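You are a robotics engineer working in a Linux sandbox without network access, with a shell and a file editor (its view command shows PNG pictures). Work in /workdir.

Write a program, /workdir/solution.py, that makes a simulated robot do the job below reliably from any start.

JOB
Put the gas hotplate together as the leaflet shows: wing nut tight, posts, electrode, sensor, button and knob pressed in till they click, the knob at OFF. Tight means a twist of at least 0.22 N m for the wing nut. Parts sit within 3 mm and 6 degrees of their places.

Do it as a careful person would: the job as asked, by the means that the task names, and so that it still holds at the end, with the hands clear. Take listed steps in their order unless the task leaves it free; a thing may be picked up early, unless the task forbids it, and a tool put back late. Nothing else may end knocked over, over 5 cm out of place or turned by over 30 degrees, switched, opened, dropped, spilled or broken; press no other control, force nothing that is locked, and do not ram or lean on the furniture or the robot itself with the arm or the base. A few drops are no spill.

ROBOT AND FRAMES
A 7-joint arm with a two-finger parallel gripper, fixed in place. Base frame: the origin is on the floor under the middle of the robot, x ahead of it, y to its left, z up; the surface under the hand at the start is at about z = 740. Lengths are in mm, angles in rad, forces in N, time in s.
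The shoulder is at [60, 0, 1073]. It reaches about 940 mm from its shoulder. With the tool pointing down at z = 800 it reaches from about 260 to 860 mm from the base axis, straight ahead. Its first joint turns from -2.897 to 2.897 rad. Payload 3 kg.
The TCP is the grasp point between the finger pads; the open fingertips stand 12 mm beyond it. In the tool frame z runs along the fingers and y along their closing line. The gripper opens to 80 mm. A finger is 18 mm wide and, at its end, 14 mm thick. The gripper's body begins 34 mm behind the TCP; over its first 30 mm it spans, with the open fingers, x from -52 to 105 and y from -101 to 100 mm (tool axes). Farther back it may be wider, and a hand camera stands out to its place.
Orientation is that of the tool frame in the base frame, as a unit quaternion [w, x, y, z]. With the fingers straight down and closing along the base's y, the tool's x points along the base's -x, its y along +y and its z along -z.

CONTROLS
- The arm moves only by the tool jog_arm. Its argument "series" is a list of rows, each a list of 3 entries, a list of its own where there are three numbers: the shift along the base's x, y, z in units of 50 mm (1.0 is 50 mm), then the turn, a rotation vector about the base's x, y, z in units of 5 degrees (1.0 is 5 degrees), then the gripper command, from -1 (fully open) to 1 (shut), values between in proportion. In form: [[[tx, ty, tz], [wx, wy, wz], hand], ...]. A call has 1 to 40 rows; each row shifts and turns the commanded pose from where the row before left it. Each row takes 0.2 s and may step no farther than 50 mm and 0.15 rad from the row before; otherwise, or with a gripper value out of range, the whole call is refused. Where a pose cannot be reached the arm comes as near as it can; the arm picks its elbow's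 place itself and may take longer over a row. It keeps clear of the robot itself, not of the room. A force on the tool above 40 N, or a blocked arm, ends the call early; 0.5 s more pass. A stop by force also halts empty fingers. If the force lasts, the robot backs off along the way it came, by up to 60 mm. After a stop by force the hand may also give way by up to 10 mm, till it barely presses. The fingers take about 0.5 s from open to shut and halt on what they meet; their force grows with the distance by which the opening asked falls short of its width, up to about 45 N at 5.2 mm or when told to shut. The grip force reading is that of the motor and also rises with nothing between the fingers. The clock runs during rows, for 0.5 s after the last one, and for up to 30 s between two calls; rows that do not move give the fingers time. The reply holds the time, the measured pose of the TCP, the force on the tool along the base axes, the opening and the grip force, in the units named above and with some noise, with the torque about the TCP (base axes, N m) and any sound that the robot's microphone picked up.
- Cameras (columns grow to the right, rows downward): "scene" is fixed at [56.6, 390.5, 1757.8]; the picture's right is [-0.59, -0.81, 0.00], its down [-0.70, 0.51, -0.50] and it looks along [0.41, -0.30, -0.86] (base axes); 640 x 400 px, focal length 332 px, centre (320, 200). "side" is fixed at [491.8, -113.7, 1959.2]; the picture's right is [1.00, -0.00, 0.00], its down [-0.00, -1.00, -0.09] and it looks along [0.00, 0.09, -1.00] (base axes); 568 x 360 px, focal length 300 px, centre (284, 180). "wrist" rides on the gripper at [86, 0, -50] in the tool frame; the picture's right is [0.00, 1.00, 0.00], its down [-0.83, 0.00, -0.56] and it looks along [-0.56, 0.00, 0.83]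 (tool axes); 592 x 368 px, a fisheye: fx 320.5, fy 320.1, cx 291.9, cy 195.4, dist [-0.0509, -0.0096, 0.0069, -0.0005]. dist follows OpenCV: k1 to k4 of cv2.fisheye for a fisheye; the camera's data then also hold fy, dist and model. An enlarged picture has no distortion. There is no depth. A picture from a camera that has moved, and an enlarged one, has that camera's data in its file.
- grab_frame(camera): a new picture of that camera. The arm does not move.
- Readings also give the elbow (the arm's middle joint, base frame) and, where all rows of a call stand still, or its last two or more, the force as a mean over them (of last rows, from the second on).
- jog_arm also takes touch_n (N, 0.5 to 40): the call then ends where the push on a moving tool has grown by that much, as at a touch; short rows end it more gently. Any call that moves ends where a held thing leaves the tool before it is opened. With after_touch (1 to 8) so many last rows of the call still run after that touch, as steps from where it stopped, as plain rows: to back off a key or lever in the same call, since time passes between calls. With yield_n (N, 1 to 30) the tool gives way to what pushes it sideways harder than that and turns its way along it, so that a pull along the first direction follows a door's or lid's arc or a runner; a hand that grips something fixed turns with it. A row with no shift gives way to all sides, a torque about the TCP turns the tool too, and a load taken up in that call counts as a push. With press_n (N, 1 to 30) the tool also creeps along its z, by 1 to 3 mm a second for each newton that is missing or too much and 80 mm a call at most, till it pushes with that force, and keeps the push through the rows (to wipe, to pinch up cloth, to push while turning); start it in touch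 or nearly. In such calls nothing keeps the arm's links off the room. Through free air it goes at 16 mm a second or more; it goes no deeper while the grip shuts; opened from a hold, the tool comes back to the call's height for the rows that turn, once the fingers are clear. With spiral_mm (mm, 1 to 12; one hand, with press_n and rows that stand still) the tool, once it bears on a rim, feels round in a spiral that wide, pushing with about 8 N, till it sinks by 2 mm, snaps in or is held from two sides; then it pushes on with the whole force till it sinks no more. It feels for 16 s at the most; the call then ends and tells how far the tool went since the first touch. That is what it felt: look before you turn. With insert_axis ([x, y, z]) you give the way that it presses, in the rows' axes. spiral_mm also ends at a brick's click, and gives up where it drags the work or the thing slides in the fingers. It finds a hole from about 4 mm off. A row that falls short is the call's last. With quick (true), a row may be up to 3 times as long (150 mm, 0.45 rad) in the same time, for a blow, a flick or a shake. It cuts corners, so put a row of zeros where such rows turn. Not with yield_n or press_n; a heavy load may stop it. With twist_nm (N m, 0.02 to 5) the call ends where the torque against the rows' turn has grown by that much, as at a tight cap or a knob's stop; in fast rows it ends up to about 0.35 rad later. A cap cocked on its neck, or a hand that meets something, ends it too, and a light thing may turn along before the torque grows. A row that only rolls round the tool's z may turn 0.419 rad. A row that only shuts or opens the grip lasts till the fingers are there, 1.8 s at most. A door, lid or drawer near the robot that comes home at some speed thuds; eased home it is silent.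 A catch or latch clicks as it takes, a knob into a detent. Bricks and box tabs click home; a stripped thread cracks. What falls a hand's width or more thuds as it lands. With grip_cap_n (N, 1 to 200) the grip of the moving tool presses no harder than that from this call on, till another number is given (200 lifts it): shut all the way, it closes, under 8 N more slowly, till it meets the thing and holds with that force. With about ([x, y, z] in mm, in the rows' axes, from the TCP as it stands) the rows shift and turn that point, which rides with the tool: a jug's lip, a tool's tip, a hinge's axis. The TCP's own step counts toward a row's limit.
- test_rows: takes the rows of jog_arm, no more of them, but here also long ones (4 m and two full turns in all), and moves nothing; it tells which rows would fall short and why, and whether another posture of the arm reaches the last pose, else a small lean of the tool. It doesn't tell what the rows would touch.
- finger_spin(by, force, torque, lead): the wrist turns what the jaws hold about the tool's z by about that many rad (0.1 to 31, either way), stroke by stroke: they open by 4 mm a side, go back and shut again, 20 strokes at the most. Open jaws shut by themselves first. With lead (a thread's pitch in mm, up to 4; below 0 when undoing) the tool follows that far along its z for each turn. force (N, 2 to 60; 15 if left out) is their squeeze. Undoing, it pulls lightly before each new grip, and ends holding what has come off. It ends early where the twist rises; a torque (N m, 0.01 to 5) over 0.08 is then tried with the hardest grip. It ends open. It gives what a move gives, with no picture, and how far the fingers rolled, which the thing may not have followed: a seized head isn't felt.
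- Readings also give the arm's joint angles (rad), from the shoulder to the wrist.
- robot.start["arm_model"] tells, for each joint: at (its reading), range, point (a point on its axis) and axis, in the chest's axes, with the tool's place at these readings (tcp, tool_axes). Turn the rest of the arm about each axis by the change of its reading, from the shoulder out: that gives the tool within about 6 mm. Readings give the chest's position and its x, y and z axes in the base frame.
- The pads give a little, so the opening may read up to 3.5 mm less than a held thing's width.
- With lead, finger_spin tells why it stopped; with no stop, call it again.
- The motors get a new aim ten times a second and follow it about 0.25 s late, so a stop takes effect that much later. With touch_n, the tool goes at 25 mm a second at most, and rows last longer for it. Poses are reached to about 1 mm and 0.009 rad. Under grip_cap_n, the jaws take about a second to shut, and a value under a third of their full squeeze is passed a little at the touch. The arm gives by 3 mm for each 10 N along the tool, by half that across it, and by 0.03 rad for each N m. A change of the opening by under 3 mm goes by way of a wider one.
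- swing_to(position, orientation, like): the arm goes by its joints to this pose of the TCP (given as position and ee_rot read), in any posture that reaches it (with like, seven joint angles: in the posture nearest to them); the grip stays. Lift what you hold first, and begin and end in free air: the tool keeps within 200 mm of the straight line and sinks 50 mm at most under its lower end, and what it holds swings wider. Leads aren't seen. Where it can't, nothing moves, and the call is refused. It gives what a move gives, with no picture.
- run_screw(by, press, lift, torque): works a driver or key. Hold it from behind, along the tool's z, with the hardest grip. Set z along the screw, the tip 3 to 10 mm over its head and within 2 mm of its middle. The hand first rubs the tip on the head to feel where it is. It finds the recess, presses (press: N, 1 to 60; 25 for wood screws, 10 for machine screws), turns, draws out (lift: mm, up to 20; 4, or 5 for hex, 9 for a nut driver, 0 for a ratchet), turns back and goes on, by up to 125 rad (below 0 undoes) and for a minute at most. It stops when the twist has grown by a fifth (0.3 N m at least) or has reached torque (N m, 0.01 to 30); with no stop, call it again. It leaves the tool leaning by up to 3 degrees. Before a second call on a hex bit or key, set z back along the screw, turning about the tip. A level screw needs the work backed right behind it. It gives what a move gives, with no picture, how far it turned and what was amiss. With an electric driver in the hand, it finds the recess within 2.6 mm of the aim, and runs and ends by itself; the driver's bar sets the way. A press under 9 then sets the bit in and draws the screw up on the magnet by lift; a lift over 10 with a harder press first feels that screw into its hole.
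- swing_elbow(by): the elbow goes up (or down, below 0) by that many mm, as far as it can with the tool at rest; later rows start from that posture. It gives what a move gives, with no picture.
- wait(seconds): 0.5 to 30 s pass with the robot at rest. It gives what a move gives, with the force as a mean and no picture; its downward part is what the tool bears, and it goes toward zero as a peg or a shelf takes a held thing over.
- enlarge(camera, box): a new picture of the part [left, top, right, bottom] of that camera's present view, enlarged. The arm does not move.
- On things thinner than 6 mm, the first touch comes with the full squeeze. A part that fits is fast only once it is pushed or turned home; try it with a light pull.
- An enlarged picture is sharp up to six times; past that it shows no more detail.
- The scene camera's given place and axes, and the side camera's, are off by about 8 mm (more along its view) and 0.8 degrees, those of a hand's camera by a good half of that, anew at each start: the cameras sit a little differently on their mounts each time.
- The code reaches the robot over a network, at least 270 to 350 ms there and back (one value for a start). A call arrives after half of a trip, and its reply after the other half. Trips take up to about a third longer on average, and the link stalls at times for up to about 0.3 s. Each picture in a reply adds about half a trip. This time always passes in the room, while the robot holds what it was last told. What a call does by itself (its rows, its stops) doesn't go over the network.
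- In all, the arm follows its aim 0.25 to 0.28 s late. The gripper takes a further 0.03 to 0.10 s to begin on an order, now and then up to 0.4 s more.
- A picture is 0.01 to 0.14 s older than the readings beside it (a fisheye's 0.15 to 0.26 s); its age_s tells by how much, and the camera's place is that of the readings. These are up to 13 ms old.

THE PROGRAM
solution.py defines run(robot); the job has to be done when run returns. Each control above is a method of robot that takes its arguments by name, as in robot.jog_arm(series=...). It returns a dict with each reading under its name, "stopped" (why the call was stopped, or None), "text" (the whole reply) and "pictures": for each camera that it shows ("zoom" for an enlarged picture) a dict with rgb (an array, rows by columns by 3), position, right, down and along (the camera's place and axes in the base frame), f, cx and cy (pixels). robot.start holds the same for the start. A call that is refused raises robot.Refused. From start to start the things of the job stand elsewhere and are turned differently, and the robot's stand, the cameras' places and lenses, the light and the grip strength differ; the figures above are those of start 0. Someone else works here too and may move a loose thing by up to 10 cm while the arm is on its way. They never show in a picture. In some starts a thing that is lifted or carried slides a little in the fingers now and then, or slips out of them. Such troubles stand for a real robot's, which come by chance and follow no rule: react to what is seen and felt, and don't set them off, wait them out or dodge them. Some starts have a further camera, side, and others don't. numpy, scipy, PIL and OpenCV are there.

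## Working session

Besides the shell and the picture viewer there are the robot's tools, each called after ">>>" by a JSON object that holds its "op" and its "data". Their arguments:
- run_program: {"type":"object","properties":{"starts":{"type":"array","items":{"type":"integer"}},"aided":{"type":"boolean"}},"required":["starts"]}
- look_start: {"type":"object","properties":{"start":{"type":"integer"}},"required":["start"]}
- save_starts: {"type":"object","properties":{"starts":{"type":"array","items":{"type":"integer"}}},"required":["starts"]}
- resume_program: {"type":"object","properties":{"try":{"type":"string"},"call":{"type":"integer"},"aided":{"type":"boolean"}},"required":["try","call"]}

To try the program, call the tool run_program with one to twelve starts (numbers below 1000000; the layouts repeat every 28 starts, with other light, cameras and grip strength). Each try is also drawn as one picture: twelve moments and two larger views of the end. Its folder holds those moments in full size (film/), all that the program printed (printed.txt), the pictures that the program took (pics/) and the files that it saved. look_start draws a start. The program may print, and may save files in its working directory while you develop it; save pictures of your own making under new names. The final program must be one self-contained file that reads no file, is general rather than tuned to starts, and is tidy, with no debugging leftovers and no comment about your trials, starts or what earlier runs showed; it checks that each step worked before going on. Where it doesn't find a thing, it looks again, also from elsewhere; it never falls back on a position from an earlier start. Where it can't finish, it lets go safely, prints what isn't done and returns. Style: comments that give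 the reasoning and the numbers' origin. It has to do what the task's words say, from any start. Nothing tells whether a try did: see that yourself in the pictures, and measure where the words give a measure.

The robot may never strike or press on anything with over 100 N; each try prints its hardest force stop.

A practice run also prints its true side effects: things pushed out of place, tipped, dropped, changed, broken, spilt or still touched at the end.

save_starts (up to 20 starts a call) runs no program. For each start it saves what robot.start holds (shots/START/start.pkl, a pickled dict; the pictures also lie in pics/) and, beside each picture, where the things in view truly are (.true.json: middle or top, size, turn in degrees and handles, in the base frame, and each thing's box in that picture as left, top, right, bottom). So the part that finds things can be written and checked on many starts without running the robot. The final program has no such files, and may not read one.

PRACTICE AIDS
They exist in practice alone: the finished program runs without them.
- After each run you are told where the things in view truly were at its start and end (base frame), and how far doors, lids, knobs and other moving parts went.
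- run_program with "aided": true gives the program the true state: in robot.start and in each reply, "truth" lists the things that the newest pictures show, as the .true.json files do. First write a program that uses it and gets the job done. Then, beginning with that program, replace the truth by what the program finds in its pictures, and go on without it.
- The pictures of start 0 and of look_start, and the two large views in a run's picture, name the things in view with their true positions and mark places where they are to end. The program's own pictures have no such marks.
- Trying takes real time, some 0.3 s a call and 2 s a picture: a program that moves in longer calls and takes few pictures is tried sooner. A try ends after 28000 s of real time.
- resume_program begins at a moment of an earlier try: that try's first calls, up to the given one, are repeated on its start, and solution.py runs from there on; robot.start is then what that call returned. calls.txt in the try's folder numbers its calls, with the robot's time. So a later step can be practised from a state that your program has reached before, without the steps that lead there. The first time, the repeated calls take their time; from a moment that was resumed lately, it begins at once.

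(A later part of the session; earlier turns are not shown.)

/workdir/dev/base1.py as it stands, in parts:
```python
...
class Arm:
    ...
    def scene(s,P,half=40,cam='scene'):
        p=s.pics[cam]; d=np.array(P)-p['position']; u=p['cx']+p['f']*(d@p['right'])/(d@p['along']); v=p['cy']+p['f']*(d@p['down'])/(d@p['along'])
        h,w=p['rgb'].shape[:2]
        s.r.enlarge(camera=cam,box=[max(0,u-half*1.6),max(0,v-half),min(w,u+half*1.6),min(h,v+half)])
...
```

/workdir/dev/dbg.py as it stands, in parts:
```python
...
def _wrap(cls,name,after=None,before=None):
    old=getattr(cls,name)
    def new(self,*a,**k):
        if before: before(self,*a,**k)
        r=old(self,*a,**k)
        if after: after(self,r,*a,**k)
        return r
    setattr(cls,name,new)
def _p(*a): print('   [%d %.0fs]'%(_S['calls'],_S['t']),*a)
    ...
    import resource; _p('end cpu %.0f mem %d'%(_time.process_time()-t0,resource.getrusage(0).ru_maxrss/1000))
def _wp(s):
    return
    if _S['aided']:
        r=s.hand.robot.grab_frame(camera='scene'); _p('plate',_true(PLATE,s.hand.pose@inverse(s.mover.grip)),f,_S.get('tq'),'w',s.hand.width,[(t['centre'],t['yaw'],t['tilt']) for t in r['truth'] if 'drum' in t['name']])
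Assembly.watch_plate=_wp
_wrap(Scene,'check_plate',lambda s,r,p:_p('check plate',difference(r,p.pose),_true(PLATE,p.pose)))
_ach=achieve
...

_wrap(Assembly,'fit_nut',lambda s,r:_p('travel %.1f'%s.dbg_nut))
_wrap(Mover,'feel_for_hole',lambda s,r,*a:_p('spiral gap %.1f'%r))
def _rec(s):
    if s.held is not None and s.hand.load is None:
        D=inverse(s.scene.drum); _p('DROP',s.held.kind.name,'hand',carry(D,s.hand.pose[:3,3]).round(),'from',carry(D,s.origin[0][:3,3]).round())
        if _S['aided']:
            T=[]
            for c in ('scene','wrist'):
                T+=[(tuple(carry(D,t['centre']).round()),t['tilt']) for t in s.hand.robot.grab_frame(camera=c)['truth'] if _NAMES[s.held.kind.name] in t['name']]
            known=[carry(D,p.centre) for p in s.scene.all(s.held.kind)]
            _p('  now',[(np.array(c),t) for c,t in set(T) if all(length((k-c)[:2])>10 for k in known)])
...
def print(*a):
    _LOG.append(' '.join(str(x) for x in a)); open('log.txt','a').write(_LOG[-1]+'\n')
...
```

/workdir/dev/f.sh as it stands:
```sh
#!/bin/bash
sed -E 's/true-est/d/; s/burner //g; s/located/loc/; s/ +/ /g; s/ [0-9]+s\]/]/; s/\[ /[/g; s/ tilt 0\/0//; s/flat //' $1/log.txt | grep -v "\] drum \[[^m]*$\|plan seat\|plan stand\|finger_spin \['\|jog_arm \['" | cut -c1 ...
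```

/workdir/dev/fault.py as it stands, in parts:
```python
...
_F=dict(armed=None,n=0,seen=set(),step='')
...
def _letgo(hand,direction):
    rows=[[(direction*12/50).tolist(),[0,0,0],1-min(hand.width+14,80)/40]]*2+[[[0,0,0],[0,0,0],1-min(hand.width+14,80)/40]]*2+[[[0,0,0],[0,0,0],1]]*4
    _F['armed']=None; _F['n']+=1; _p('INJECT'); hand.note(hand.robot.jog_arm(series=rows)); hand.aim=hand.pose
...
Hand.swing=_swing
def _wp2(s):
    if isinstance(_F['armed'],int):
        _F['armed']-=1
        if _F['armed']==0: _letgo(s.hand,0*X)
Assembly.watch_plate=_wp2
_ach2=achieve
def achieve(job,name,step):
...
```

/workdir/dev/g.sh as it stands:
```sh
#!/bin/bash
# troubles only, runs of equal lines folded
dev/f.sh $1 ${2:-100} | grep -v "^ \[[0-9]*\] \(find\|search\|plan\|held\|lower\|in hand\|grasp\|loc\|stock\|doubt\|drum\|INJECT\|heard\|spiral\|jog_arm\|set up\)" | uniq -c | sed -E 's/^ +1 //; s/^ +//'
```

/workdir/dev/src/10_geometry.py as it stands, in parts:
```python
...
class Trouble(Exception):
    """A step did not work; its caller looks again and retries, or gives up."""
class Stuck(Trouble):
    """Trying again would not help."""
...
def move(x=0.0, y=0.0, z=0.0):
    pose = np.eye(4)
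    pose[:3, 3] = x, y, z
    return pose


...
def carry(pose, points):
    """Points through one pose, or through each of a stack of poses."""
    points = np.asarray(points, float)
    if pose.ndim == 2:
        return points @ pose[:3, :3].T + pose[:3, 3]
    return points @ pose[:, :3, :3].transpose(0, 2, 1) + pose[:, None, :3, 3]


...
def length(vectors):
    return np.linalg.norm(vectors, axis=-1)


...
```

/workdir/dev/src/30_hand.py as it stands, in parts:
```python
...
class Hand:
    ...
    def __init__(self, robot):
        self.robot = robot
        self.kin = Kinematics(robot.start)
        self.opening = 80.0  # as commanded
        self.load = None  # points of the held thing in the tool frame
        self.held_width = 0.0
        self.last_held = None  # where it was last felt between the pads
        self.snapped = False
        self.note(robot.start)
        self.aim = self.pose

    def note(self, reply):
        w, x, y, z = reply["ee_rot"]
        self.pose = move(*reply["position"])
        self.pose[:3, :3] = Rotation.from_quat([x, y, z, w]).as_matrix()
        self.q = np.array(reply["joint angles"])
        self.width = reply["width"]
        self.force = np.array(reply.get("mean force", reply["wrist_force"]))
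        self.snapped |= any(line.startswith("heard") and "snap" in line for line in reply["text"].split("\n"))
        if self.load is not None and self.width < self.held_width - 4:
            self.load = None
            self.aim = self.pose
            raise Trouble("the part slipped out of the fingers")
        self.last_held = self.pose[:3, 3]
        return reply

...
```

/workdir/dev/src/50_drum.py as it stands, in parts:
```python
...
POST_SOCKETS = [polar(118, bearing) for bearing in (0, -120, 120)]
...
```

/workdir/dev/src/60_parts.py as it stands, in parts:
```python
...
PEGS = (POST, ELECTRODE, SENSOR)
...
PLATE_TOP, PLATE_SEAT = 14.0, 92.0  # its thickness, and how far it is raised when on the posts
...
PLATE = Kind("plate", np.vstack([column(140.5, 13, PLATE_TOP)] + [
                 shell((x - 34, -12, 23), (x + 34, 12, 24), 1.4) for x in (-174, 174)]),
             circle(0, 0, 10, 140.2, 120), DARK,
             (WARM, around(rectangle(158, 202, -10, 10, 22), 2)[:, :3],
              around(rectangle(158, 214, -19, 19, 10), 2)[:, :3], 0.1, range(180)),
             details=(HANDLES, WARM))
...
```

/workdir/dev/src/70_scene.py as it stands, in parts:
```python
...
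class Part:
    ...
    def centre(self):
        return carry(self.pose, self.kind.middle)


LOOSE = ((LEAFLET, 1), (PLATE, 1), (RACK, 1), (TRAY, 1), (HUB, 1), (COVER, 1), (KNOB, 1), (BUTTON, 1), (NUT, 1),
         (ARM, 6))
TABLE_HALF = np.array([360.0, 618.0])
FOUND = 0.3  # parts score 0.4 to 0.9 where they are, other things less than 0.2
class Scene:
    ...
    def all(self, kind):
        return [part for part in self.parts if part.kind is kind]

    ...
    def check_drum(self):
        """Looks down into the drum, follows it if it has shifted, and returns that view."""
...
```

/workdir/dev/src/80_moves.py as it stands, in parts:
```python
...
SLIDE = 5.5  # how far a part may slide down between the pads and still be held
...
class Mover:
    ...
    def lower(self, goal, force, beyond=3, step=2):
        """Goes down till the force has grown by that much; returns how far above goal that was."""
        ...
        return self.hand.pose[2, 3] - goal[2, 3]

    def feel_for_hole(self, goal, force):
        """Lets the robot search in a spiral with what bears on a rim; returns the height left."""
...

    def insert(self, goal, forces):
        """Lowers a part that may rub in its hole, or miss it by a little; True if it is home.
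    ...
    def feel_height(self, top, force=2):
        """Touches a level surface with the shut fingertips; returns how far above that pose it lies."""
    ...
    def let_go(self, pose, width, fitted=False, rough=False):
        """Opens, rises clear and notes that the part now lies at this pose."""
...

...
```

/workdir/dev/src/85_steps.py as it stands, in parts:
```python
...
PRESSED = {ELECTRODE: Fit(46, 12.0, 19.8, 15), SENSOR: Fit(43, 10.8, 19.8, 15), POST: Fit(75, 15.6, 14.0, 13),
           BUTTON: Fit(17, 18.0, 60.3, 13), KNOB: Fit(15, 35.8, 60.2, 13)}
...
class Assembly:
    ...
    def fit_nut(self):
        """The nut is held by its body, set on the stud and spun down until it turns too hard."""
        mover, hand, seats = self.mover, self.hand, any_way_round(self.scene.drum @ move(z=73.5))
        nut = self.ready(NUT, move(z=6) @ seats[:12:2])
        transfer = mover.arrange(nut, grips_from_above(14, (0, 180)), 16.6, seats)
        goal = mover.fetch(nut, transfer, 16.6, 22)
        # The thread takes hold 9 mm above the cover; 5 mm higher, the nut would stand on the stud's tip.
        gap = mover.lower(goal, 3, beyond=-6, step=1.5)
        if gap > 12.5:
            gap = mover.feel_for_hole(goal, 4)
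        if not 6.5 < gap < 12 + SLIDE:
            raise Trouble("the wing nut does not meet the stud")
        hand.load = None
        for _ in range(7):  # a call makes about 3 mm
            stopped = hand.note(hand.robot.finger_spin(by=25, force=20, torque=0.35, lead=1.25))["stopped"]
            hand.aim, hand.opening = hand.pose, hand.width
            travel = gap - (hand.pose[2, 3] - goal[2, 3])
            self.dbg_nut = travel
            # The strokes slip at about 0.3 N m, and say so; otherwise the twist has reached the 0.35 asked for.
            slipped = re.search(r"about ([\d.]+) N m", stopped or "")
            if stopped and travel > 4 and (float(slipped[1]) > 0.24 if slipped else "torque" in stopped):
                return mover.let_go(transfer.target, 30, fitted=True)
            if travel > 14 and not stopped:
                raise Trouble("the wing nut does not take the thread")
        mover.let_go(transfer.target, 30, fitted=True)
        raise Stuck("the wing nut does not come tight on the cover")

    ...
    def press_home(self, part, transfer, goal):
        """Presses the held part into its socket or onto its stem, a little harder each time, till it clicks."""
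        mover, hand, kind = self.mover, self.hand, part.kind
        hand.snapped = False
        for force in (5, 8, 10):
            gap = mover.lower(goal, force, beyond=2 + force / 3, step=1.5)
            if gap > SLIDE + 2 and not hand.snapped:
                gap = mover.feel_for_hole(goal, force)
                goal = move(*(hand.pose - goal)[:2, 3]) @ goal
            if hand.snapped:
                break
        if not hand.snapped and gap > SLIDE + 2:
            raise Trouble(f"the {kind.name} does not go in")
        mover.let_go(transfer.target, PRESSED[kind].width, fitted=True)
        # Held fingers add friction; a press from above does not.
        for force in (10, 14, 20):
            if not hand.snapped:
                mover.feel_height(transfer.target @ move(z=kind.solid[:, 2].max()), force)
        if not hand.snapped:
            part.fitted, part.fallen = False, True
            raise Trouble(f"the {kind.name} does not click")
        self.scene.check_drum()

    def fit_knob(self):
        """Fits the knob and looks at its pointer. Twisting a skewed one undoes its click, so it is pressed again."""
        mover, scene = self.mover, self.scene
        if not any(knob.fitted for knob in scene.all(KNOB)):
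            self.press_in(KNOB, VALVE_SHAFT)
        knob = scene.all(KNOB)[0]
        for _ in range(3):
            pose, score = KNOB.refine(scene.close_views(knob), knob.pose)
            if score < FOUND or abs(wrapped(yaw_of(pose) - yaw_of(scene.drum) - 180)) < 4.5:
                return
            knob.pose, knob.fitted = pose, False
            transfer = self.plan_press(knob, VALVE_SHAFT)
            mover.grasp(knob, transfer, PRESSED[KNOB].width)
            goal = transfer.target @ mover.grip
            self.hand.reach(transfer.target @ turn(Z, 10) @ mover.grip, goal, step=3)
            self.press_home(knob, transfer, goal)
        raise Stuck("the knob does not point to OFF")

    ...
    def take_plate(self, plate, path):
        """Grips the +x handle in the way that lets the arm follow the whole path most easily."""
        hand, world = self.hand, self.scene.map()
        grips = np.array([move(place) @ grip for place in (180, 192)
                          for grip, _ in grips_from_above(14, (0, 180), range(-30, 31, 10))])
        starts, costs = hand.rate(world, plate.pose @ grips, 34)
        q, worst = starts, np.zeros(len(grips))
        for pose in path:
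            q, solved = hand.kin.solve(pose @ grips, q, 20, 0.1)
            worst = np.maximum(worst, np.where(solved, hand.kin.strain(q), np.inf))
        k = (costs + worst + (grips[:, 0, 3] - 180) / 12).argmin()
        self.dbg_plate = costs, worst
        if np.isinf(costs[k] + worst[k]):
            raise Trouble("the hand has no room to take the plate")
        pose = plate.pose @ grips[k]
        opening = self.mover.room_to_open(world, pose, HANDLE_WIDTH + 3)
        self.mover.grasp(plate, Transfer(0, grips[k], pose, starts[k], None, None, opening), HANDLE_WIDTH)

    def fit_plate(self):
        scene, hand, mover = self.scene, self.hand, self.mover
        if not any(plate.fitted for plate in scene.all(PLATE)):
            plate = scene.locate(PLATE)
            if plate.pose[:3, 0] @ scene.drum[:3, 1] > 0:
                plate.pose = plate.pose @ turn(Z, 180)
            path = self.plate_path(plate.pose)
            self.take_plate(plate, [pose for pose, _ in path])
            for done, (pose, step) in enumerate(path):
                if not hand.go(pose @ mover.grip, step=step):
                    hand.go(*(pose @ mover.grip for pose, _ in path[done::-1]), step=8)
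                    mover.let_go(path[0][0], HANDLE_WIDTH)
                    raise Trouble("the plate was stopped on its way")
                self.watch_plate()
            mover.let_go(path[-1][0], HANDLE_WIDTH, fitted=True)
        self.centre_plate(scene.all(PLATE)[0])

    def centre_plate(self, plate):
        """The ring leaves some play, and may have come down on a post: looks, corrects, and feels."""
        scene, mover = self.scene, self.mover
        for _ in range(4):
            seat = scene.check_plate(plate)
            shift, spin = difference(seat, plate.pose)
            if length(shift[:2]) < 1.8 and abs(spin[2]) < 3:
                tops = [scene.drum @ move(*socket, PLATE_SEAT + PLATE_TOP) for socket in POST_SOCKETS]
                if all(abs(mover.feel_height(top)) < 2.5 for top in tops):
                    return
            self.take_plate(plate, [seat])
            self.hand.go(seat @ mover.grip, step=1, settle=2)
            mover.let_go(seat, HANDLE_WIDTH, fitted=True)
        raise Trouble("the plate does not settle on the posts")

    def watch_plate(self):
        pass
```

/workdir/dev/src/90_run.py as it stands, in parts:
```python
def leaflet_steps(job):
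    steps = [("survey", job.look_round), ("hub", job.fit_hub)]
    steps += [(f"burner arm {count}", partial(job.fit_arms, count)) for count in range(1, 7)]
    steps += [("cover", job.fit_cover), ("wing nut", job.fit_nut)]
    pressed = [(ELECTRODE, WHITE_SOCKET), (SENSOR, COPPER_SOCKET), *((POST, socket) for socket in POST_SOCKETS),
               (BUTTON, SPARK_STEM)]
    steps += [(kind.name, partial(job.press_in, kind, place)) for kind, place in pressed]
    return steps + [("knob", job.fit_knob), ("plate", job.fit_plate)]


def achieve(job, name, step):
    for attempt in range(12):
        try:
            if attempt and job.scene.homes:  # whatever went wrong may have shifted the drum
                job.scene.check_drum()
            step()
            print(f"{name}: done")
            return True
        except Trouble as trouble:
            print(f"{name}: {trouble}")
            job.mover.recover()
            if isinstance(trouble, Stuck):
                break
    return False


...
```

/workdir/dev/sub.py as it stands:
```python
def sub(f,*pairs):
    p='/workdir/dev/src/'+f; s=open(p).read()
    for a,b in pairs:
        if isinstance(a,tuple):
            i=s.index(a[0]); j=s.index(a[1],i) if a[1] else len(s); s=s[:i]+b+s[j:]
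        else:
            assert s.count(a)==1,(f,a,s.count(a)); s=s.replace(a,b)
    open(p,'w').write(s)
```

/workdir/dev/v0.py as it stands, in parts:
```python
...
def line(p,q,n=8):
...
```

```bash
cd /workdir; for r in runs/041_*; do echo == $r; dev/g.sh $r 150 | grep -v ": done\|press\|plate at"; done; awk '/located knob/{n++} n>=1' runs/041_start33/log.txt | awk '/knob: done/{exit} {print}' | cut -c1-140
```

```text
== runs/041_start28
[360] finger_spin STOPPED the twist at the wrist rose to the torque asked for
[362] travel 8.4
[513] knob yaw off 0.2
[538] check plate (array([-1.9, -0. , -2. ]), array([-0. , -0. , -0.6])) d [0.3 -0.8 -1.7] yaw -91.0/-90
[548] check plate (array([-1.8, -0.5, -0. ]), array([-0. , 0. , 0.8])) d [-0.6 -1.3 0.3] yaw -90.0/-91
[558] check plate (array([-1.6, 0.6, -0. ]), array([-0. , 0. , 0.7])) d [-0.4 -0.2 0.3] yaw -90.0/-91
[577] end cpu 172 mem 227
== runs/041_start33
hub: the part slipped out of the fingers
[44] DROP hub hand [-193. 233. 56.] from [-193. 232. 31.]
[46] now [(array([-192., 233., 14.]), 0)]
[296] drag arm cost 14.9 tilt 35 [-1.3 92. -0. ]
[416] finger_spin STOPPED the twist at the wrist rose to the torque asked for
[418] travel 5.3
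[627] knob yaw off -0.0
[652] check plate (array([-1.5, -1.5, -2. ]), array([0. , -0. , 0.9])) d [-0.4 0.6 -0.7] yaw -45.0/-46 tilt 1/0
[662] check plate (array([-1.7, -2.6, -0. ]), array([-0. , 0. , -0.3])) d [-0.6 -1.5 0.3] yaw -46.0/-45
[672] check plate (array([-1.4, -0.4, -0. ]), array([-0. , -0. , 0.5])) d [-1.3 -0.3 0.3] yaw -45.0/-45
[691] end cpu 274 mem 295
== runs/041_start39
[313] drag arm cost 10.1 tilt 20 [-54. -1. -0.]
[432] finger_spin STOPPED it turns too hard, or the strokes slip, at about 0.23 N m
[433] finger_spin STOPPED the twist at the wrist rose to the torque asked for
[435] travel 8.8
[581] knob yaw off 0.2
[606] check plate (array([0.7, -0.5, -2. ]), array([-0. , -0. , 0.9])) d [0.9 0.1 -1.9] yaw -135.0/-136
[625] end cpu 209 mem 303
== runs/041_start41
[250] drag arm cost 10.2 tilt 0 [-67.5 -62.5 0. ]
[348] finger_spin STOPPED the twist at the wrist rose to the torque asked for
[350] travel 9.1
[496] knob yaw off -0.5
[521] check plate (array([0.6, -1.3, -2. ]), array([0. , -0. , -0.1])) d [0.4 0.1 -1.4] yaw -89.0/-89
[540] end cpu 189 mem 306
   [595 1514s] located knob [-239.  499.   18.]  no truth
   [595 1514s] grasp knob cost 0.5 tilt 0 open 62 
   [600 1526s] held w 36.6
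   [606 1536s] in hand true-est [ 0.5  0.4 -0. ] yaw -37.0/-135 tilt 0/0 w 36.6
   [607 1539s] lower 5.0 N gap 9.9 [-1.1  0.   0.8] w 36.7
   [608 1543s] heard: snap
   [608 1543s] jog_arm STOPPED stopped in row 7: it sank and bears again, or is held from two sides; the commanded pose is now the measured 
   [608 1543s] jog_arm ['position: [393.4, 302.6, 815.4]', 'wrist_force: [-0.6, -0.8, 1.4]', 'mean force: [-1.54, -0.71, 2.72]', 'wrist_torq
   [608 1543s] spiral gap 0.6
   [612 1550s] drum [535.9 407.9 739.7] 44.98
   [614 1553s] grasp knob cost 0.2 tilt 0 open 45 
   [619 1563s] heard: pop
   [619 1563s] held w 36.5
   [621 1567s] heard: snap
   [621 1567s] lower 5.0 N gap -0.1 [-4.7 -0.3  1.6] w 36.5
   [625 1574s] drum [535.9 407.9 739.7] 44.98
   [627 1577s] knob yaw off -0.0
```

```bash
cd /workdir; grep -h "heard" runs/03[5-9]_*/log.txt runs/04*/log.txt | sed -E 's/.*\] //' | sort | uniq -c; grep -n -B3 -A2 "heard.*pop" runs/03[5-8]_*/log.txt runs/041*/log.txt | grep -v "position" | cut -c1-150 | head -120
```

```text
      5 heard: pop
    106 heard: snap
      2 heard: thud
      1 jog_arm ['position: [327.6, -458.6, 831.0]', 'wrist_force: [-0.3, -0.4, 0.0]', 'mean force: [-0.84, 3.56, 1.36]', 'wrist_torque: [0.0, 0.0, 0.02]', 'width: 15.7', 'gripper_force: 27.4', 'the tool went since the first touch: [-0.1, 1.2, -1.0]', 'heard: snap', 'stopped in row 7: it sank and bears again, or is held from two sides; the commanded pose is now the measured one']
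      1 jog_arm ['position: [365.0, -422.2, 828.9]', 'wrist_force: [0.9, 0.1, 0.9]', 'mean force: [0.13, 1.62, 1.67]', 'wrist_torque: [-0.05, 0.03, -0.02]', 'width: 15.5', 'gripper_force: 43.7', 'the tool went since the first touch: [0.0, 0.8, -9.5]', 'heard: snap', 'stopped in row 7: it sank and bears again, or is held from two sides; the commanded pose is now the measured one']
      1 jog_arm ['position: [371.4, -252.2, 815.5]', 'wrist_force: [0.6, -0.5, 0.0]', 'mean force: [-1.1, 1.02, 2.62]', 'wrist_torque: [-0.01, 0.01, -0.01]', 'width: 36.1', 'gripper_force: 44.2', 'the tool went since the first touch: [-0.9, 0.6, -8.4]', 'heard: snap', 'stopped in row 7: it sank and bears again, or is held from two sides; the commanded pose is now the measured one']
      1 jog_arm ['position: [393.4, 302.6, 815.4]', 'wrist_force: [-0.6, -0.8, 1.4]', 'mean force: [-1.54, -0.71, 2.72]', 'wrist_torque: [-0.01, 0.0, -0.04]', 'width: 36.7', 'gripper_force: 20.6', 'the tool went since the first touch: [-1.6, -0.9, -9.3]', 'heard: snap', 'stopped in row 7: it sank and bears again, or is held from two sides; the commanded pose is now the measured one']
      1 jog_arm ['position: [406.9, -145.6, 816.2]', 'wrist_force: [-0.6, -0.3, -0.3]', 'mean force: [-1.58, 0.79, 2.79]', 'wrist_torque: [0.04, 0.01, -0.02]', 'width: 36.4', 'gripper_force: 43.8', 'the tool went since the first touch: [-1.4, 0.5, -9.2]', 'heard: snap', 'stopped in row 7: it sank and bears again, or is held from two sides; the commanded pose is now the measured one']
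      1 jog_arm ['position: [420.7, 438.0, 831.1]', 'wrist_force: [-0.4, -0.3, 0.5]', 'mean force: [-0.59, -1.52, 1.78]', 'wrist_torque: [0.07, 0.02, 0.0]', 'width: 15.7', 'gripper_force: 20.8', 'the tool went since the first touch: [-0.3, -0.6, -9.0]', 'heard: snap', 'stopped in row 7: it sank and bears again, or is held from two sides; the commanded pose is now the measured one']
      1 jog_arm ['position: [425.1, -75.3, 816.0]', 'wrist_force: [-0.1, 0.1, 0.3]', 'mean force: [-1.73, 0.25, 3.12]', 'wrist_torque: [0.03, 0.05, -0.03]', 'width: 36.2', 'gripper_force: 40.7', 'the tool went since the first touch: [-1.6, 0.0, -9.3]', 'heard: snap', 'stopped in row 7: it sank and bears again, or is held from two sides; the commanded pose is now the measured one']
      1 jog_arm ['position: [441.4, -14.7, 815.7]', 'wrist_force: [0.0, -0.6, -0.1]', 'mean force: [-0.94, -0.63, 3.49]', 'wrist_torque: [0.05, -0.02, 0.02]', 'width: 36.2', 'gripper_force: 26.1', 'the tool went since the first touch: [-1.5, -2.4, -10.2]', 'heard: snap', 'stopped in row 7: it sank and bears again, or is held from two sides; the commanded pose is now the measured one']
      1 jog_arm ['position: [442.1, -74.7, 819.3]', 'wrist_force: [0.5, -0.7, -0.3]', 'mean force: [-0.34, -0.87, 3.64]', 'wrist_torque: [0.02, 0.02, -0.03]', 'width: 17.8', 'gripper_force: 25.8', 'the tool went since the first touch: [-1.1, -3.8, -8.1]', 'heard: snap', 'stopped in row 7: it sank and bears again, or is held from two sides; the commanded pose is now the measured one']
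      1 jog_arm ['position: [462.5, -234.9, 805.7]', 'wrist_force: [-0.3, -0.9, 0.5]', 'mean force: [-1.13, -0.2, 2.16]', 'wrist_torque: [-0.03, 0.01, -0.01]', 'width: 11.8', 'gripper_force: 44.1', 'the tool went since the first touch: [-0.6, 0.1, -10.8]', 'heard: snap', 'stopped in row 7: it sank and bears again, or is held from two sides; the commanded pose is now the measured one']
      1 jog_arm ['position: [472.3, -314.2, 830.7]', 'wrist_force: [0.8, 0.4, -0.6]', 'mean force: [1.01, 1.39, 1.96]', 'wrist_torque: [-0.01, -0.04, -0.01]', 'width: 15.4', 'gripper_force: 27.0', 'the tool went since the first touch: [0.5, 0.5, -0.8]', 'heard: snap', 'stopped in row 7: it sank and bears again, or is held from two sides; the commanded pose is now the measured one']
      1 jog_arm ['position: [483.4, 356.4, 806.2]', 'wrist_force: [-0.3, -0.5, -0.6]', 'mean force: [-1.72, 0.25, 3.06]', 'wrist_torque: [-0.01, -0.04, -0.03]', 'width: 12.4', 'gripper_force: 21.5', 'the tool went since the first touch: [-1.7, 0.8, -12.6]', 'heard: snap', 'stopped in row 7: it sank and bears again, or is held from two sides; the commanded pose is now the measured one']
      1 jog_arm ['position: [517.8, 321.4, 807.4]', 'wrist_force: [-0.5, 0.2, -0.3]', 'mean force: [-1.54, 0.93, 2.7]', 'wrist_torque: [0.04, 0.03, 0.04]', 'width: 11.8', 'gripper_force: 38.3', 'the tool went since the first touch: [-1.1, 0.4, -10.9]', 'heard: snap', 'stopped in row 7: it sank and bears again, or is held from two sides; the commanded pose is now the measured one']
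      1 jog_arm ['position: [537.8, 5.0, 831.1]', 'wrist_force: [-0.3, 1.0, 0.4]', 'mean force: [-1.23, 0.73, 1.13]', 'wrist_torque: [-0.03, 0.05, -0.01]', 'width: 15.3', 'gripper_force: 40.8', 'the tool went since the first touch: [-0.4, 0.4, -0.7]', 'heard: snap', 'stopped in row 7: it sank and bears again, or is held from two sides; the commanded pose is now the measured one']
      1 jog_arm ['position: [543.1, -173.1, 831.2]', 'wrist_force: [-0.2, -0.3, -1.7]', 'mean force: [-1.67, -0.47, 1.5]', 'wrist_torque: [0.04, 0.05, 0.0]', 'width: 15.2', 'gripper_force: 43.3', 'the tool went since the first touch: [-0.9, -0.3, -9.0]', 'heard: snap', 'stopped in row 7: it sank and bears again, or is held from two sides; the commanded pose is now the measured one']
      1 jog_arm ['position: [555.9, 20.5, 814.9]', 'wrist_force: [-1.2, 0.2, -0.8]', 'mean force: [-1.32, 0.87, 2.79]', 'wrist_torque: [0.0, 0.01, 0.02]', 'width: 36.2', 'gripper_force: 28.8', 'the tool went since the first touch: [-1.1, 1.0, -9.2]', 'heard: snap', 'stopped in row 7: it sank and bears again, or is held from two sides; the commanded pose is now the measured one']
      1 jog_arm ['position: [556.2, 62.5, 828.9]', 'wrist_force: [0.1, 0.0, -0.3]', 'mean force: [-1.63, -0.5, 1.93]', 'wrist_torque: [0.02, 0.03, 0.0]', 'width: 15.8', 'gripper_force: 26.2', 'the tool went since the first touch: [-1.7, -0.6, -10.8]', 'heard: snap', 'stopped in row 7: it sank and bears again, or is held from two sides; the commanded pose is now the measured one']
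      1 jog_arm ['position: [561.2, 106.8, 806.8]', 'wrist_force: [0.8, -0.7, 0.0]', 'mean force: [-0.77, 0.94, 2.51]', 'wrist_torque: [0.02, -0.02, -0.02]', 'width: 11.7', 'gripper_force: 33.0', 'the tool went since the first touch: [-0.6, 0.5, -10.8]', 'heard: snap', 'stopped in row 7: it sank and bears again, or is held from two sides; the commanded pose is now the measured one']
      1 jog_arm ['position: [562.8, -6.0, 829.5]', 'wrist_force: [0.9, -0.6, -0.5]', 'mean force: [-1.29, 0.46, 1.43]', 'wrist_torque: [0.0, 0.0, -0.01]', 'width: 15.5', 'gripper_force: 39.4', 'the tool went since the first touch: [-0.3, 0.4, -0.8]', 'heard: snap', 'stopped in row 7: it sank and bears again, or is held from two sides; the commanded pose is now the measured one']
      1 jog_arm ['position: [565.1, 291.8, 830.6]', 'wrist_force: [0.6, -0.3, -0.2]', 'mean force: [-0.57, -0.49, 2.39]', 'wrist_torque: [-0.01, -0.02, 0.01]', 'width: 15.6', 'gripper_force: 20.7', 'the tool went since the first touch: [-1.0, -3.6, -11.9]', 'heard: snap', 'stopped in row 7: it sank and bears again, or is held from two sides; the commanded pose is now the measured one']
      1 jog_arm ['position: [572.9, -6.6, 805.2]', 'wrist_force: [-0.3, -0.7, 0.1]', 'mean force: [1.33, -1.39, 1.98]', 'wrist_torque: [0.02, 0.0, 0.01]', 'width: 12.2', 'gripper_force: 19.9', 'the tool went since the first touch: [0.1, -0.3, -0.8]', 'heard: snap', 'stopped in row 7: it sank and bears again, or is held from two sides; the commanded pose is now the measured one']
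      1 jog_arm ['position: [595.6, -369.5, 831.1]', 'wrist_force: [0.3, 0.1, -1.2]', 'mean force: [-1.8, 0.9, 2.08]', 'wrist_torque: [-0.02, 0.01, 0.02]', 'width: 15.5', 'gripper_force: 43.6', 'the tool went since the first touch: [-1.2, 0.4, -9.0]', 'heard: snap', 'stopped in row 7: it sank and bears again, or is held from two sides; the commanded pose is now the measured one']
      1 jog_arm ['position: [600.2, 256.0, 831.6]', 'wrist_force: [-1.0, -0.4, 0.5]', 'mean force: [-1.56, -0.83, 1.71]', 'wrist_torque: [0.05, 0.03, -0.01]', 'width: 15.3', 'gripper_force: 38.3', 'the tool went since the first touch: [-0.9, -0.6, -9.0]', 'heard: snap', 'stopped in row 7: it sank and bears again, or is held from two sides; the commanded pose is now the measured one']
      1 jog_arm ['position: [604.3, 388.8, 803.2]', 'wrist_force: [0.5, -0.2, -0.2]', 'mean force: [-1.8, -0.64, 1.83]', 'wrist_torque: [0.03, -0.01, -0.04]', 'width: 11.5', 'gripper_force: 20.8', 'the tool went since the first touch: [-0.9, -0.2, -10.8]', 'heard: snap', 'stopped in row 7: it sank and bears again, or is held from two sides; the commanded pose is now the measured one']
      1 jog_arm ['position: [638.8, 352.4, 800.8]', 'wrist_force: [-0.4, 0.1, 0.7]', 'mean force: [-1.93, -0.3, 2.03]', 'wrist_torque: [-0.02, 0.06, -0.01]', 'width: 11.1', 'gripper_force: 38.6', 'the tool went since the first touch: [-0.4, 0.1, -0.8]', 'heard: snap', 'stopped in row 7: it sank and bears again, or is held from two sides; the commanded pose is now the measured one']
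      1 jog_arm ['position: [653.6, 455.6, 830.8]', 'wrist_force: [1.2, -0.4, 0.6]', 'mean force: [2.71, 0.77, 1.11]', 'wrist_torque: [0.0, -0.05, -0.01]', 'width: 15.4', 'gripper_force: 38.4', 'the tool went since the first touch: [0.7, 0.3, -1.0]', 'heard: snap', 'stopped in row 7: it sank and bears again, or is held from two sides; the commanded pose is now the measured one']
      1 jog_arm ['position: [668.8, 43.8, 802.5]', 'wrist_force: [-0.2, 0.8, 0.5]', 'mean force: [-2.62, 0.53, 2.26]', 'wrist_torque: [0.01, -0.01, 0.02]', 'width: 11.1', 'gripper_force: 33.2', 'the tool went since the first touch: [-0.3, 0.3, -0.9]', 'heard: snap', 'stopped in row 7: it sank and bears again, or is held from two sides; the commanded pose is now the measured one']
      1 jog_arm ['position: [733.6, -39.5, 829.6]', 'wrist_force: [-0.4, 0.5, -0.3]', 'mean force: [-0.72, 1.82, 1.41]', 'wrist_torque: [-0.04, -0.02, 0.01]', 'width: 15.6', 'gripper_force: 26.1', 'the tool went since the first touch: [-0.1, 0.4, -8.6]', 'heard: snap', 'stopped in row 7: it sank and bears again, or is held from two sides; the commanded pose is now the measured one']
      1 jog_arm ['position: [848.8, 1.3, 830.4]', 'wrist_force: [0.7, -0.2, 0.9]', 'mean force: [-0.82, 1.32, 1.88]', 'wrist_torque: [-0.07, -0.04, 0.06]', 'width: 15.8', 'gripper_force: 29.2', 'the tool went since the first touch: [-0.4, 0.4, -1.0]', 'heard: snap', 'stopped in row 7: it sank and bears again, or is held from two sides; the commanded pose is now the measured one']
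runs/041_start28/log.txt-181-   [498 1272s] drum [ 621.8 -109.2  739.7] -0.30
runs/041_start28/log.txt-182-   [500 1275s] grasp knob cost 2.5 tilt 10 open 54 
runs/041_start28/log.txt-183-   [505 1285s] held w 36.6
runs/041_start28/log.txt:184:   [506 1288s] heard: pop
runs/041_start28/log.txt-185-   [507 1289s] heard: snap
runs/041_start28/log.txt-186-   [507 1289s] lower 5.0 N gap -0.0 [ 0.2 -0.8 -0.3] w 36.6
--
runs/041_start33/log.txt-232-   [608 1543s] spiral gap 0.6
runs/041_start33/log.txt-233-   [612 1550s] drum [535.9 407.9 739.7] 44.98
runs/041_start33/log.txt-234-   [614 1553s] grasp knob cost 0.2 tilt 0 open 45 
runs/041_start33/log.txt:235:   [619 1563s] heard: pop
runs/041_start33/log.txt-236-   [619 1563s] held w 36.5
runs/041_start33/log.txt-237-   [621 1567s] heard: snap
--
runs/041_start39/log.txt-217-   [566 1569s] drum [ 405.8 -463.6  739.9] -45.06
runs/041_start39/log.txt-218-   [568 1572s] grasp knob cost 2.1 tilt 10 open 54 
runs/041_start39/log.txt-219-   [573 1582s] held w 36.6
runs/041_start39/log.txt:220:   [574 1584s] heard: pop
runs/041_start39/log.txt-221-   [575 1586s] heard: snap
runs/041_start39/log.txt-222-   [575 1586s] lower 5.0 N gap -0.1 [0.2 1.5 0.8] w 36.6
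--
runs/041_start41/log.txt-183-   [481 1266s] drum [599.2 -96.4 739.4] 1.21
runs/041_start41/log.txt-184-   [483 1269s] grasp knob cost 3.6 tilt 20 open 62 
runs/041_start41/log.txt-185-   [488 1279s] held w 35.9
runs/041_start41/log.txt:186:   [489 1281s] heard: pop
runs/041_start41/log.txt-187-   [490 1283s] heard: snap
runs/041_start41/log.txt-188-   [490 1283s] lower 5.0 N gap 0.1 [-2.6  2.1  1.4] w 35.9
```

```bash
cd /workdir; cat > /tmp/p.py <<'E'
import sys; sys.path.insert(0,'/workdir/dev')
from sub import sub
sub('30_hand.py',
("        self.snapped = False\n","        self.clicks = 0  # parts heard snapping in, less those heard popping out\n"),
('''        self.snapped |= any(line.startswith("heard") and "snap" in line for line in reply["text"].split("\\n"))
''','''        heard = " ".join(line for line in reply["text"].split("\\n") if line.startswith("heard"))
        self.clicks += heard.count("snap") - heard.count("pop")
'''))
sub('85_steps.py',
(('        hand.snapped = False','    def fit_knob'),'''        clicks = hand.clicks
        for force in (5, 8, 10):
            gap = mover.lower(goal, force, beyond=2 + force / 3, step=1.5)
            if gap > SLIDE + 2 and hand.clicks <= clicks:
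                gap = mover.feel_for_hole(goal, force)
                goal = move(*(hand.pose - goal)[:2, 3]) @ goal
            if hand.clicks > clicks:
                break
        if hand.clicks <= clicks and gap > SLIDE + 2:
            raise Trouble(f"the {kind.name} does not go in")
        mover.let_go(transfer.target, PRESSED[kind].width, fitted=True)
        if not self.press_from_above([part.top], clicks + 1):
            part.fitted, part.fallen = False, True
            raise Trouble(f"the {kind.name} does not click")
        self.scene.check_drum()

    def press_from_above(self, tops, clicks):
        """Presses on these places with the fingertips till that many parts have clicked; True if they have."""
        for force, top in product((10, 14, 20), tops):
            if self.hand.clicks < clicks:
                self.mover.feel_height(top, force)
        return self.hand.clicks >= clicks

    def check_clicks(self):
        """A knock can undo a click. Those parts that can still be got at are then pressed again."""
        pressed = [part for part in self.scene.parts if part.kind in PRESSED]
        tops = [part.top for part in pressed]
        if self.scene.all(PLATE)[0].fitted:
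            tops = self.plate_tops() + [part.top for part in pressed if part.kind not in PEGS]
        if not self.press_from_above(tops, len(pressed)):
            raise Stuck("a part was heard to pop out, and does not click in again")

'''),
("            self.dbg_nut = travel\n",""),
("        self.dbg_plate = costs, worst\n",""),
("                self.watch_plate()\n",""),
(('''            if length(shift[:2]) < 1.8''','''            self.take_plate(plate, [seat])'''),'''            centred = length(shift[:2]) < 1.8 and abs(spin[2]) < 3
            if centred and all(abs(mover.feel_height(top)) < 2.5 for top in self.plate_tops()):
                return
'''),
(('    def watch_plate',None),'''    def plate_tops(self):
        """Where the seated plate's top is, over each post."""
        return [self.scene.drum @ move(*socket, PLATE_SEAT + PLATE_TOP) for socket in POST_SOCKETS]


'''))
sub('70_scene.py',('''        return carry(self.pose, self.kind.middle)
''','''        return carry(self.pose, self.kind.middle)

    @property
    def top(self):
        return self.pose @ move(z=self.kind.solid[:, 2].max())
'''))
sub('90_run.py',
('return steps + [("knob", job.fit_knob), ("plate", job.fit_plate)]','''return steps + [("knob", job.fit_knob), ("clicks", job.check_clicks),
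                    ("plate", job.fit_plate), ("clicks under the plate", job.check_clicks)]'''),
('        except Trouble as trouble:\n','        except Exception as trouble:  # whatever it is, the hand has to let go safely\n'))
E
python3 /tmp/p.py; python3 - <<'E'
import re
s=open('/workdir/dev/dbg.py').read()
i=s.index('def _wp(s):'); j=s.index("_wrap(Scene,'check_plate'"); s=s[:i]+s[j:]
s=s.replace("_wrap(Assembly,'fit_nut',lambda s,r:_p('travel %.1f'%s.dbg_nut))","_wrap(Assembly,'fit_nut',lambda s,r:_p('nut end z %.1f'%s.hand.pose[2,3]))")
s=s.replace("def _rec(s):\n","def _rec(s):\n    e=__import__('sys').exc_info()[1]\n    if e is not None and not isinstance(e,Trouble): print('!!! '+_tb.format_exc()[-900:])\n")
open('/workdir/dev/dbg.py','w').write(s)
s=open('/workdir/dev/fault.py').read()
i=s.index('def _wp2(s):'); j=s.index('_ach2=achieve')
s=s[:i]+'''def _wp2(s,r,*a,**k):
    if isinstance(_F['armed'],int) and s.load is not None:
        _F['armed']-=1
        if _F['armed']==0: _letgo(s,0*X)
_wrap(Hand,'go',_wp2)
'''+s[j:]
open('/workdir/dev/fault.py','w').write(s)
s=open('/workdir/dev/late.py').read()
print(s)
E
dev/build.sh dev/dbg.py; grep -n "snapped\|dbg_\|watch" dev/src/*
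```

```text
_ls=leaflet_steps
def leaflet_steps(job): return [s for s in _ls(job) if not s[0].startswith(('burner','cover','wing'))]
```

>>> {"op": "run_program", "data": {"starts": [14,15,16,17]}}

```text
start 14: the program ran to its end; ended at 1483 s after 672 calls; force stops 0; side effects: none; picture: runs/042_start14/film.png
truly, at the start (base frame, mm): gas hotplate drum middle [471.0, 344.0, 784.0], turned -45.0 degrees; burner hub middle [181.0, 385.0, 754.0], turned 172.0 degrees; burner arm middle [364.0, 150.0, 747.0], turned 135.0 degrees; burner arm middle [668.0, 188.0, 755.0], turned 43.0 degrees; burner arm middle [766.0, 363.0, 747.0], turned -57.0 degrees; burner arm middle [640.0, 486.0, 747.0], turned 112.0 degrees; burner arm middle [580.0, -13.0, 747.0], turned 179.0 degrees; burner arm middle [720.0, 316.0, 757.0], turned 87.0 degrees; burner cover middle [105.0, 533.0, 745.0], turned -74.0 degrees; crepe plate middle [229.0, 654.0, 752.0], turned -52.0 degrees; wing nut middle [80.0, 430.0, 749.0], turned -81.0 degrees; plate post middle [773.0, 107.0, 788.0], turned -61.0 degrees; plate post middle [812.0, 129.0, 788.0], turned -61.0 degrees; plate post middle [852.0, 150.0, 788.0], turned -61.0 degrees; spark electrode middle [733.0, 86.0, 776.0], turned -61.0 degrees; flame sensor middle [694.0, 64.0, 776.0], turned -61.0 degrees
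truly, at the end (base frame, mm): gas hotplate drum middle [471.0, 344.0, 784.0], turned -45.0 degrees; burner hub middle [499.0, 372.0, 776.0], turned 135.0 degrees; burner arm middle [560.0, 387.0, 792.0], turned 14.0 degrees; burner arm middle [454.0, 416.0, 792.0], turned 135.0 degrees; burner arm middle [515.0, 433.0, 792.0], turned 75.0 degrees; burner arm middle [704.0, 416.0, 747.0], turned 112.0 degrees; burner arm middle [543.0, 326.0, 792.0], turned -45.0 degrees; burner arm middle [197.0, 630.0, 802.0], turned -74.0 degrees; burner cover middle [105.0, 533.0, 745.0], turned -74.0 degrees; crepe plate middle [229.0, 654.0, 752.0], turned -52.0 degrees; wing nut middle [80.0, 430.0, 749.0], turned -81.0 degrees; plate post middle [773.0, 107.0, 788.0], turned -61.0 degrees; plate post middle [812.0, 129.0, 788.0], turned -61.0 degrees; plate post middle [852.0, 150.0, 788.0], turned -61.0 degrees; spark electrode middle [733.0, 86.0, 776.0], turned -61.0 degrees; gas knob middle [0.0, 540.0, 751.0], turned -141.0 degrees
['!!! OVER BUDGET'] drops 6 troubles 6    [672 1482s] end cpu 345 mem 312

start 15: the program ran to its end; ended at 911 s after 427 calls; force stops 0; side effects: none; picture: runs/042_start15/film.png
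truly, at the start (base frame, mm): gas hotplate drum middle [591.0, -55.0, 784.0], turned -89.0 degrees; burner hub middle [404.0, 171.0, 754.0], turned -105.0 degrees; burner arm middle [556.0, -450.0, 747.0], turned -24.0 degrees; burner arm middle [533.0, -266.0, 762.0], turned -90.0 degrees; burner arm middle [806.0, -250.0, 747.0], turned -9.0 degrees; burner arm middle [424.0, -418.0, 747.0], turned -169.0 degrees; burner arm middle [630.0, -280.0, 755.0], turned -163.0 degrees; burner arm middle [671.0, -229.0, 755.0], turned 7.0 degrees; burner cover middle [483.0, 492.0, 745.0], turned -78.0 degrees; crepe plate middle [606.0, 369.0, 752.0], turned -100.0 degrees; wing nut middle [381.0, 263.0, 749.0], turned -106.0 degrees; plate post middle [636.0, -386.0, 788.0], turned -95.0 degrees; plate post middle [681.0, -390.0, 788.0], turned -95.0 degrees; plate post middle [726.0, -394.0, 788.0], turned -95.0 degrees; spark electrode middle [592.0, -382.0, 776.0], turned -95.0 degrees; flame sensor middle [547.0, -378.0, 776.0], turned -95.0 degrees
truly, at the end (base frame, mm): gas hotplate drum middle [591.0, -55.0, 784.0], turned -89.0 degrees; burner hub middle [630.0, -55.0, 776.0], turned -149.0 degrees; burner arm middle [556.0, -450.0, 747.0], turned -24.0 degrees; burner arm middle [545.0, -7.0, 798.0], turned -30.0 degrees; burner arm middle [806.0, -250.0, 747.0], turned -9.0 degrees; burner arm middle [631.0, -119.0, 792.0], turned -89.0 degrees; burner arm middle [630.0, -280.0, 755.0], turned -163.0 degrees; burner arm middle [671.0, -229.0, 755.0], turned 7.0 degrees; burner cover middle [483.0, 492.0, 745.0], turned -78.0 degrees; crepe plate middle [606.0, 369.0, 752.0], turned -100.0 degrees; plate post middle [636.0, -386.0, 788.0], turned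 -95.0 degrees; plate post middle [681.0, -390.0, 788.0], turned -95.0 degrees; plate post middle [726.0, -394.0, 788.0], turned -95.0 degrees; spark electrode middle [592.0, -382.0, 776.0], turned -95.0 degrees; flame sensor middle [547.0, -378.0, 776.0], turned -95.0 degrees; gas knob middle [387.0, 451.0, 751.0], turned 114.0 degrees
['!!! OVER BUDGET'] drops 0 troubles 2    [427 908s] end cpu 271 mem 228

start 16: the program ran to its end; ended at 2063 s after 786 calls; force stops 0; side effects: none; picture: runs/042_start16/film.png
truly, at the start (base frame, mm): gas hotplate drum middle [576.0, -40.0, 784.0], turned -90.0 degrees; burner hub middle [389.0, 185.0, 754.0], turned 85.0 degrees; burner arm middle [434.0, -318.0, 747.0], turned 120.0 degrees; burner arm middle [783.0, -97.0, 747.0], turned 73.0 degrees; burner arm middle [387.0, -221.0, 747.0], turned 180.0 degrees; burner arm middle [775.0, -265.0, 747.0], turned 84.0 degrees; burner arm middle [631.0, -250.0, 762.0], turned -75.0 degrees; burner arm middle [613.0, -444.0, 747.0], turned -11.0 degrees; burner cover middle [375.0, 512.0, 745.0], turned 145.0 degrees; crepe plate middle [602.0, 351.0, 752.0], turned -96.0 degrees; wing nut middle [369.0, 262.0, 749.0], turned 25.0 degrees; plate post middle [618.0, -372.0, 788.0], turned -91.0 degrees; plate post middle [663.0, -373.0, 788.0], turned -91.0 degrees; plate post middle [708.0, -373.0, 788.0], turned -91.0 degrees; spark electrode middle [573.0, -371.0, 776.0], turned -91.0 degrees; flame sensor middle [528.0, -371.0, 776.0], turned -91.0 degrees
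truly, at the end (base frame, mm): gas hotplate drum middle [577.0, -40.0, 784.0], turned -90.0 degrees; burner hub middle [615.0, -40.0, 776.0], turned 29.0 degrees; burner arm middle [560.0, -71.0, 791.0], turned -150.0 degrees; burner arm middle [671.0, -9.0, 791.0], turned 30.0 degrees; burner arm middle [614.0, -103.0, 791.0], turned -90.0 degrees; burner arm middle [616.0, 23.0, 791.0], turned 90.0 degrees; burner arm middle [670.0, -73.0, 791.0], turned -30.0 degrees; burner arm middle [561.0, -8.0, 791.0], turned 150.0 degrees; burner cover middle [616.0, -40.0, 808.0], turned 24.0 degrees; crepe plate middle [617.0, -40.0, 844.0], turned -90.0 degrees; plate post middle [733.0, -40.0, 802.0], turned -91.0 degrees; plate post middle [556.0, -142.0, 802.0], turned -76.0 degrees; plate post middle [556.0, 62.0, 802.0], turned -31.0 degrees; gas knob middle [442.0, -15.0, 811.0], turned -90.0 degrees; red spark button middle [442.0, -75.0, 809.0], turned 171.0 degrees; burner arm rest middle [609.0, -266.0, 750.0], turned 178.0 degrees
[] drops 3 troubles 3    [785 2063s] end cpu 344 mem 306

start 17: the program ran to its end; ended at 1590 s after 603 calls; force stops 0; side effects: none; picture: runs/042_start17/film.png
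truly, at the start (base frame, mm): gas hotplate drum middle [577.0, -140.0, 784.0], turned -90.0 degrees; burner hub middle [435.0, 91.0, 754.0], turned -93.0 degrees; burner arm middle [434.0, -401.0, 758.0], turned -18.0 degrees; burner arm middle [421.0, -480.0, 747.0], turned 71.0 degrees; burner arm middle [635.0, -384.0, 762.0], turned -94.0 degrees; burner arm middle [755.0, -314.0, 751.0], turned -164.0 degrees; burner arm middle [787.0, -388.0, 747.0], turned -170.0 degrees; burner arm middle [784.0, -461.0, 747.0], turned 152.0 degrees; burner cover middle [408.0, 409.0, 745.0], turned -60.0 degrees; crepe plate middle [632.0, 229.0, 752.0], turned -93.0 degrees; wing nut middle [368.0, 59.0, 749.0], turned -92.0 degrees; plate post middle [582.0, -513.0, 788.0], turned -95.0 degrees; plate post middle [627.0, -518.0, 788.0], turned -95.0 degrees; plate post middle [672.0, -522.0, 788.0], turned -95.0 degrees; spark electrode middle [538.0, -509.0, 776.0], turned -95.0 degrees; flame sensor middle [493.0, -505.0, 776.0], turned -95.0 degrees
truly, at the end (base frame, mm): gas hotplate drum middle [577.0, -139.0, 784.0], turned -90.0 degrees; burner hub middle [615.0, -140.0, 776.0], turned -149.0 degrees; burner arm middle [669.0, -107.0, 791.0], turned 30.0 degrees; burner arm middle [615.0, -77.0, 791.0], turned 90.0 degrees; burner arm middle [616.0, -203.0, 791.0], turned -90.0 degrees; burner arm middle [670.0, -171.0, 791.0], turned -30.0 degrees; burner arm middle [561.0, -172.0, 791.0], turned -150.0 degrees; burner arm middle [560.0, -109.0, 791.0], turned 150.0 degrees; burner cover middle [615.0, -140.0, 808.0], turned -119.0 degrees; crepe plate middle [614.0, -141.0, 844.0], turned -90.0 degrees; plate post middle [733.0, -138.0, 802.0], turned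 -95.0 degrees; plate post middle [557.0, -242.0, 802.0], turned -154.0 degrees; plate post middle [555.0, -37.0, 802.0], turned 70.0 degrees; gas knob middle [442.0, -115.0, 811.0], turned -90.0 degrees; red spark button middle [442.0, -175.0, 809.0], turned -107.0 degrees; burner arm rest middle [595.0, -370.0, 750.0], turned -180.0 degrees
[] drops 0 troubles 4    [602 1589s] end cpu 236 mem 303
```

```bash
cd /workdir; for r in runs/042_*; do echo == $r; dev/g.sh $r 150 | grep -v ": done\|press\|plate at"; done
```

```text
== runs/042_start14
arm 2: the part slipped out of the fingers
[150] DROP arm hand [5. 395. 58.] from [6. 395. 33.]
[172] swing_to STOPPED the held thing left the tool; the commanded pose is now the measured one
arm 2: the part slipped out of the fingers
[172] DROP arm hand [-0. -66. 180.] from [6. 394. 33.]
[357] drag arm cost 7.1 tilt 0 [23. -30.3 -0. ]
[368] drag arm cost 18.7 tilt 0 [-5.9 -119.9 0. ]
arm 5: the part slipped out of the fingers
[402] DROP arm hand [7. 390. 55.] from [7. 390. 30.]
[455] swing_to STOPPED the held thing left the tool; the commanded pose is now the measured one
arm 5: the part slipped out of the fingers
[455] DROP arm hand [-52. -27. 179.] from [8. 390. 34.]
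[527] swing_to STOPPED the held thing left the tool; the commanded pose is now the measured one
arm 5: the part slipped out of the fingers
[527] DROP arm hand [-45. 361. 127.] from [7. 391. 30.]
[581] swing_to STOPPED the held thing left the tool; the commanded pose is now the measured one
arm 5: the part slipped out of the fingers
[581] DROP arm hand [-38. 381. 130.] from [-37. 381. 80.]
!!! OVER BUDGET
[672] end cpu 345 mem 312
== runs/042_start15
arm 2: the arm has been moved
arm 2: an arm does not lie in its seat
!!! OVER BUDGET
[427] end cpu 271 mem 228
== runs/042_start16
[99] swing_to STOPPED the held thing left the tool; the commanded pose is now the measured one
arm 1: the part slipped out of the fingers
[99] DROP arm hand [54. 30. 181.] from [-14. 391. 34.]
[141] drag arm cost 7.8 tilt 0 [48. 53.6 -0. ]
[194] swing_to STOPPED the held thing left the tool; the commanded pose is now the measured one
arm 1: the part slipped out of the fingers
[194] DROP arm hand [12. -35. 174.] from [-13. 390. 33.]
[339] swing_to STOPPED the held thing left the tool; the commanded pose is now the measured one
arm 2: the part slipped out of the fingers
[339] DROP arm hand [-11. 374. 71.] from [-55. 380. 79.]
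[431] drag arm cost 7.3 tilt 0 [-5.5 -53.7 0. ]
[597] finger_spin STOPPED the twist at the wrist rose to the torque asked for
[599] nut end z 881.5
[731] knob yaw off -0.1
[756] check plate (array([-2.4, 0.1, -2. ]), array([-0. , -0. , 0.8])) 
[766] check plate (array([-1.6, 0.6, -0. ]), array([-0. , 0. , -0.3])) 
[785] end cpu 344 mem 306
== runs/042_start17
[222] drag arm cost 8.3 tilt 0 [32.1 -20.3 -0. ]
[255] drag arm cost 9.2 tilt 35 [-2.4 23.9 0. ]
[365] drag wing nut cost 8.2 tilt 35 [12. -0.1 -0. ]
wing nut: the wing nut was hemmed in, and has been drawn clear
[378] drag wing nut cost 8.0 tilt 35 [12. -0.1 -0. ]
wing nut: the wing nut was hemmed in, and has been drawn clear
[391] drag wing nut cost 7.9 tilt 35 [12. -0.1 -0. ]
wing nut: the wing nut was hemmed in, and has been drawn clear
[404] drag wing nut cost 7.8 tilt 35 [12. -0.1 -0. ]
wing nut: the wing nut was hemmed in, and has been drawn clear
[430] finger_spin STOPPED the twist at the wrist rose to the torque asked for
[432] nut end z 882.2
[558] knob yaw off -0.1
[583] check plate (array([1.1, 1.4, -2. ]), array([0. , -0. , -0.5])) 
[602] end cpu 236 mem 303
```

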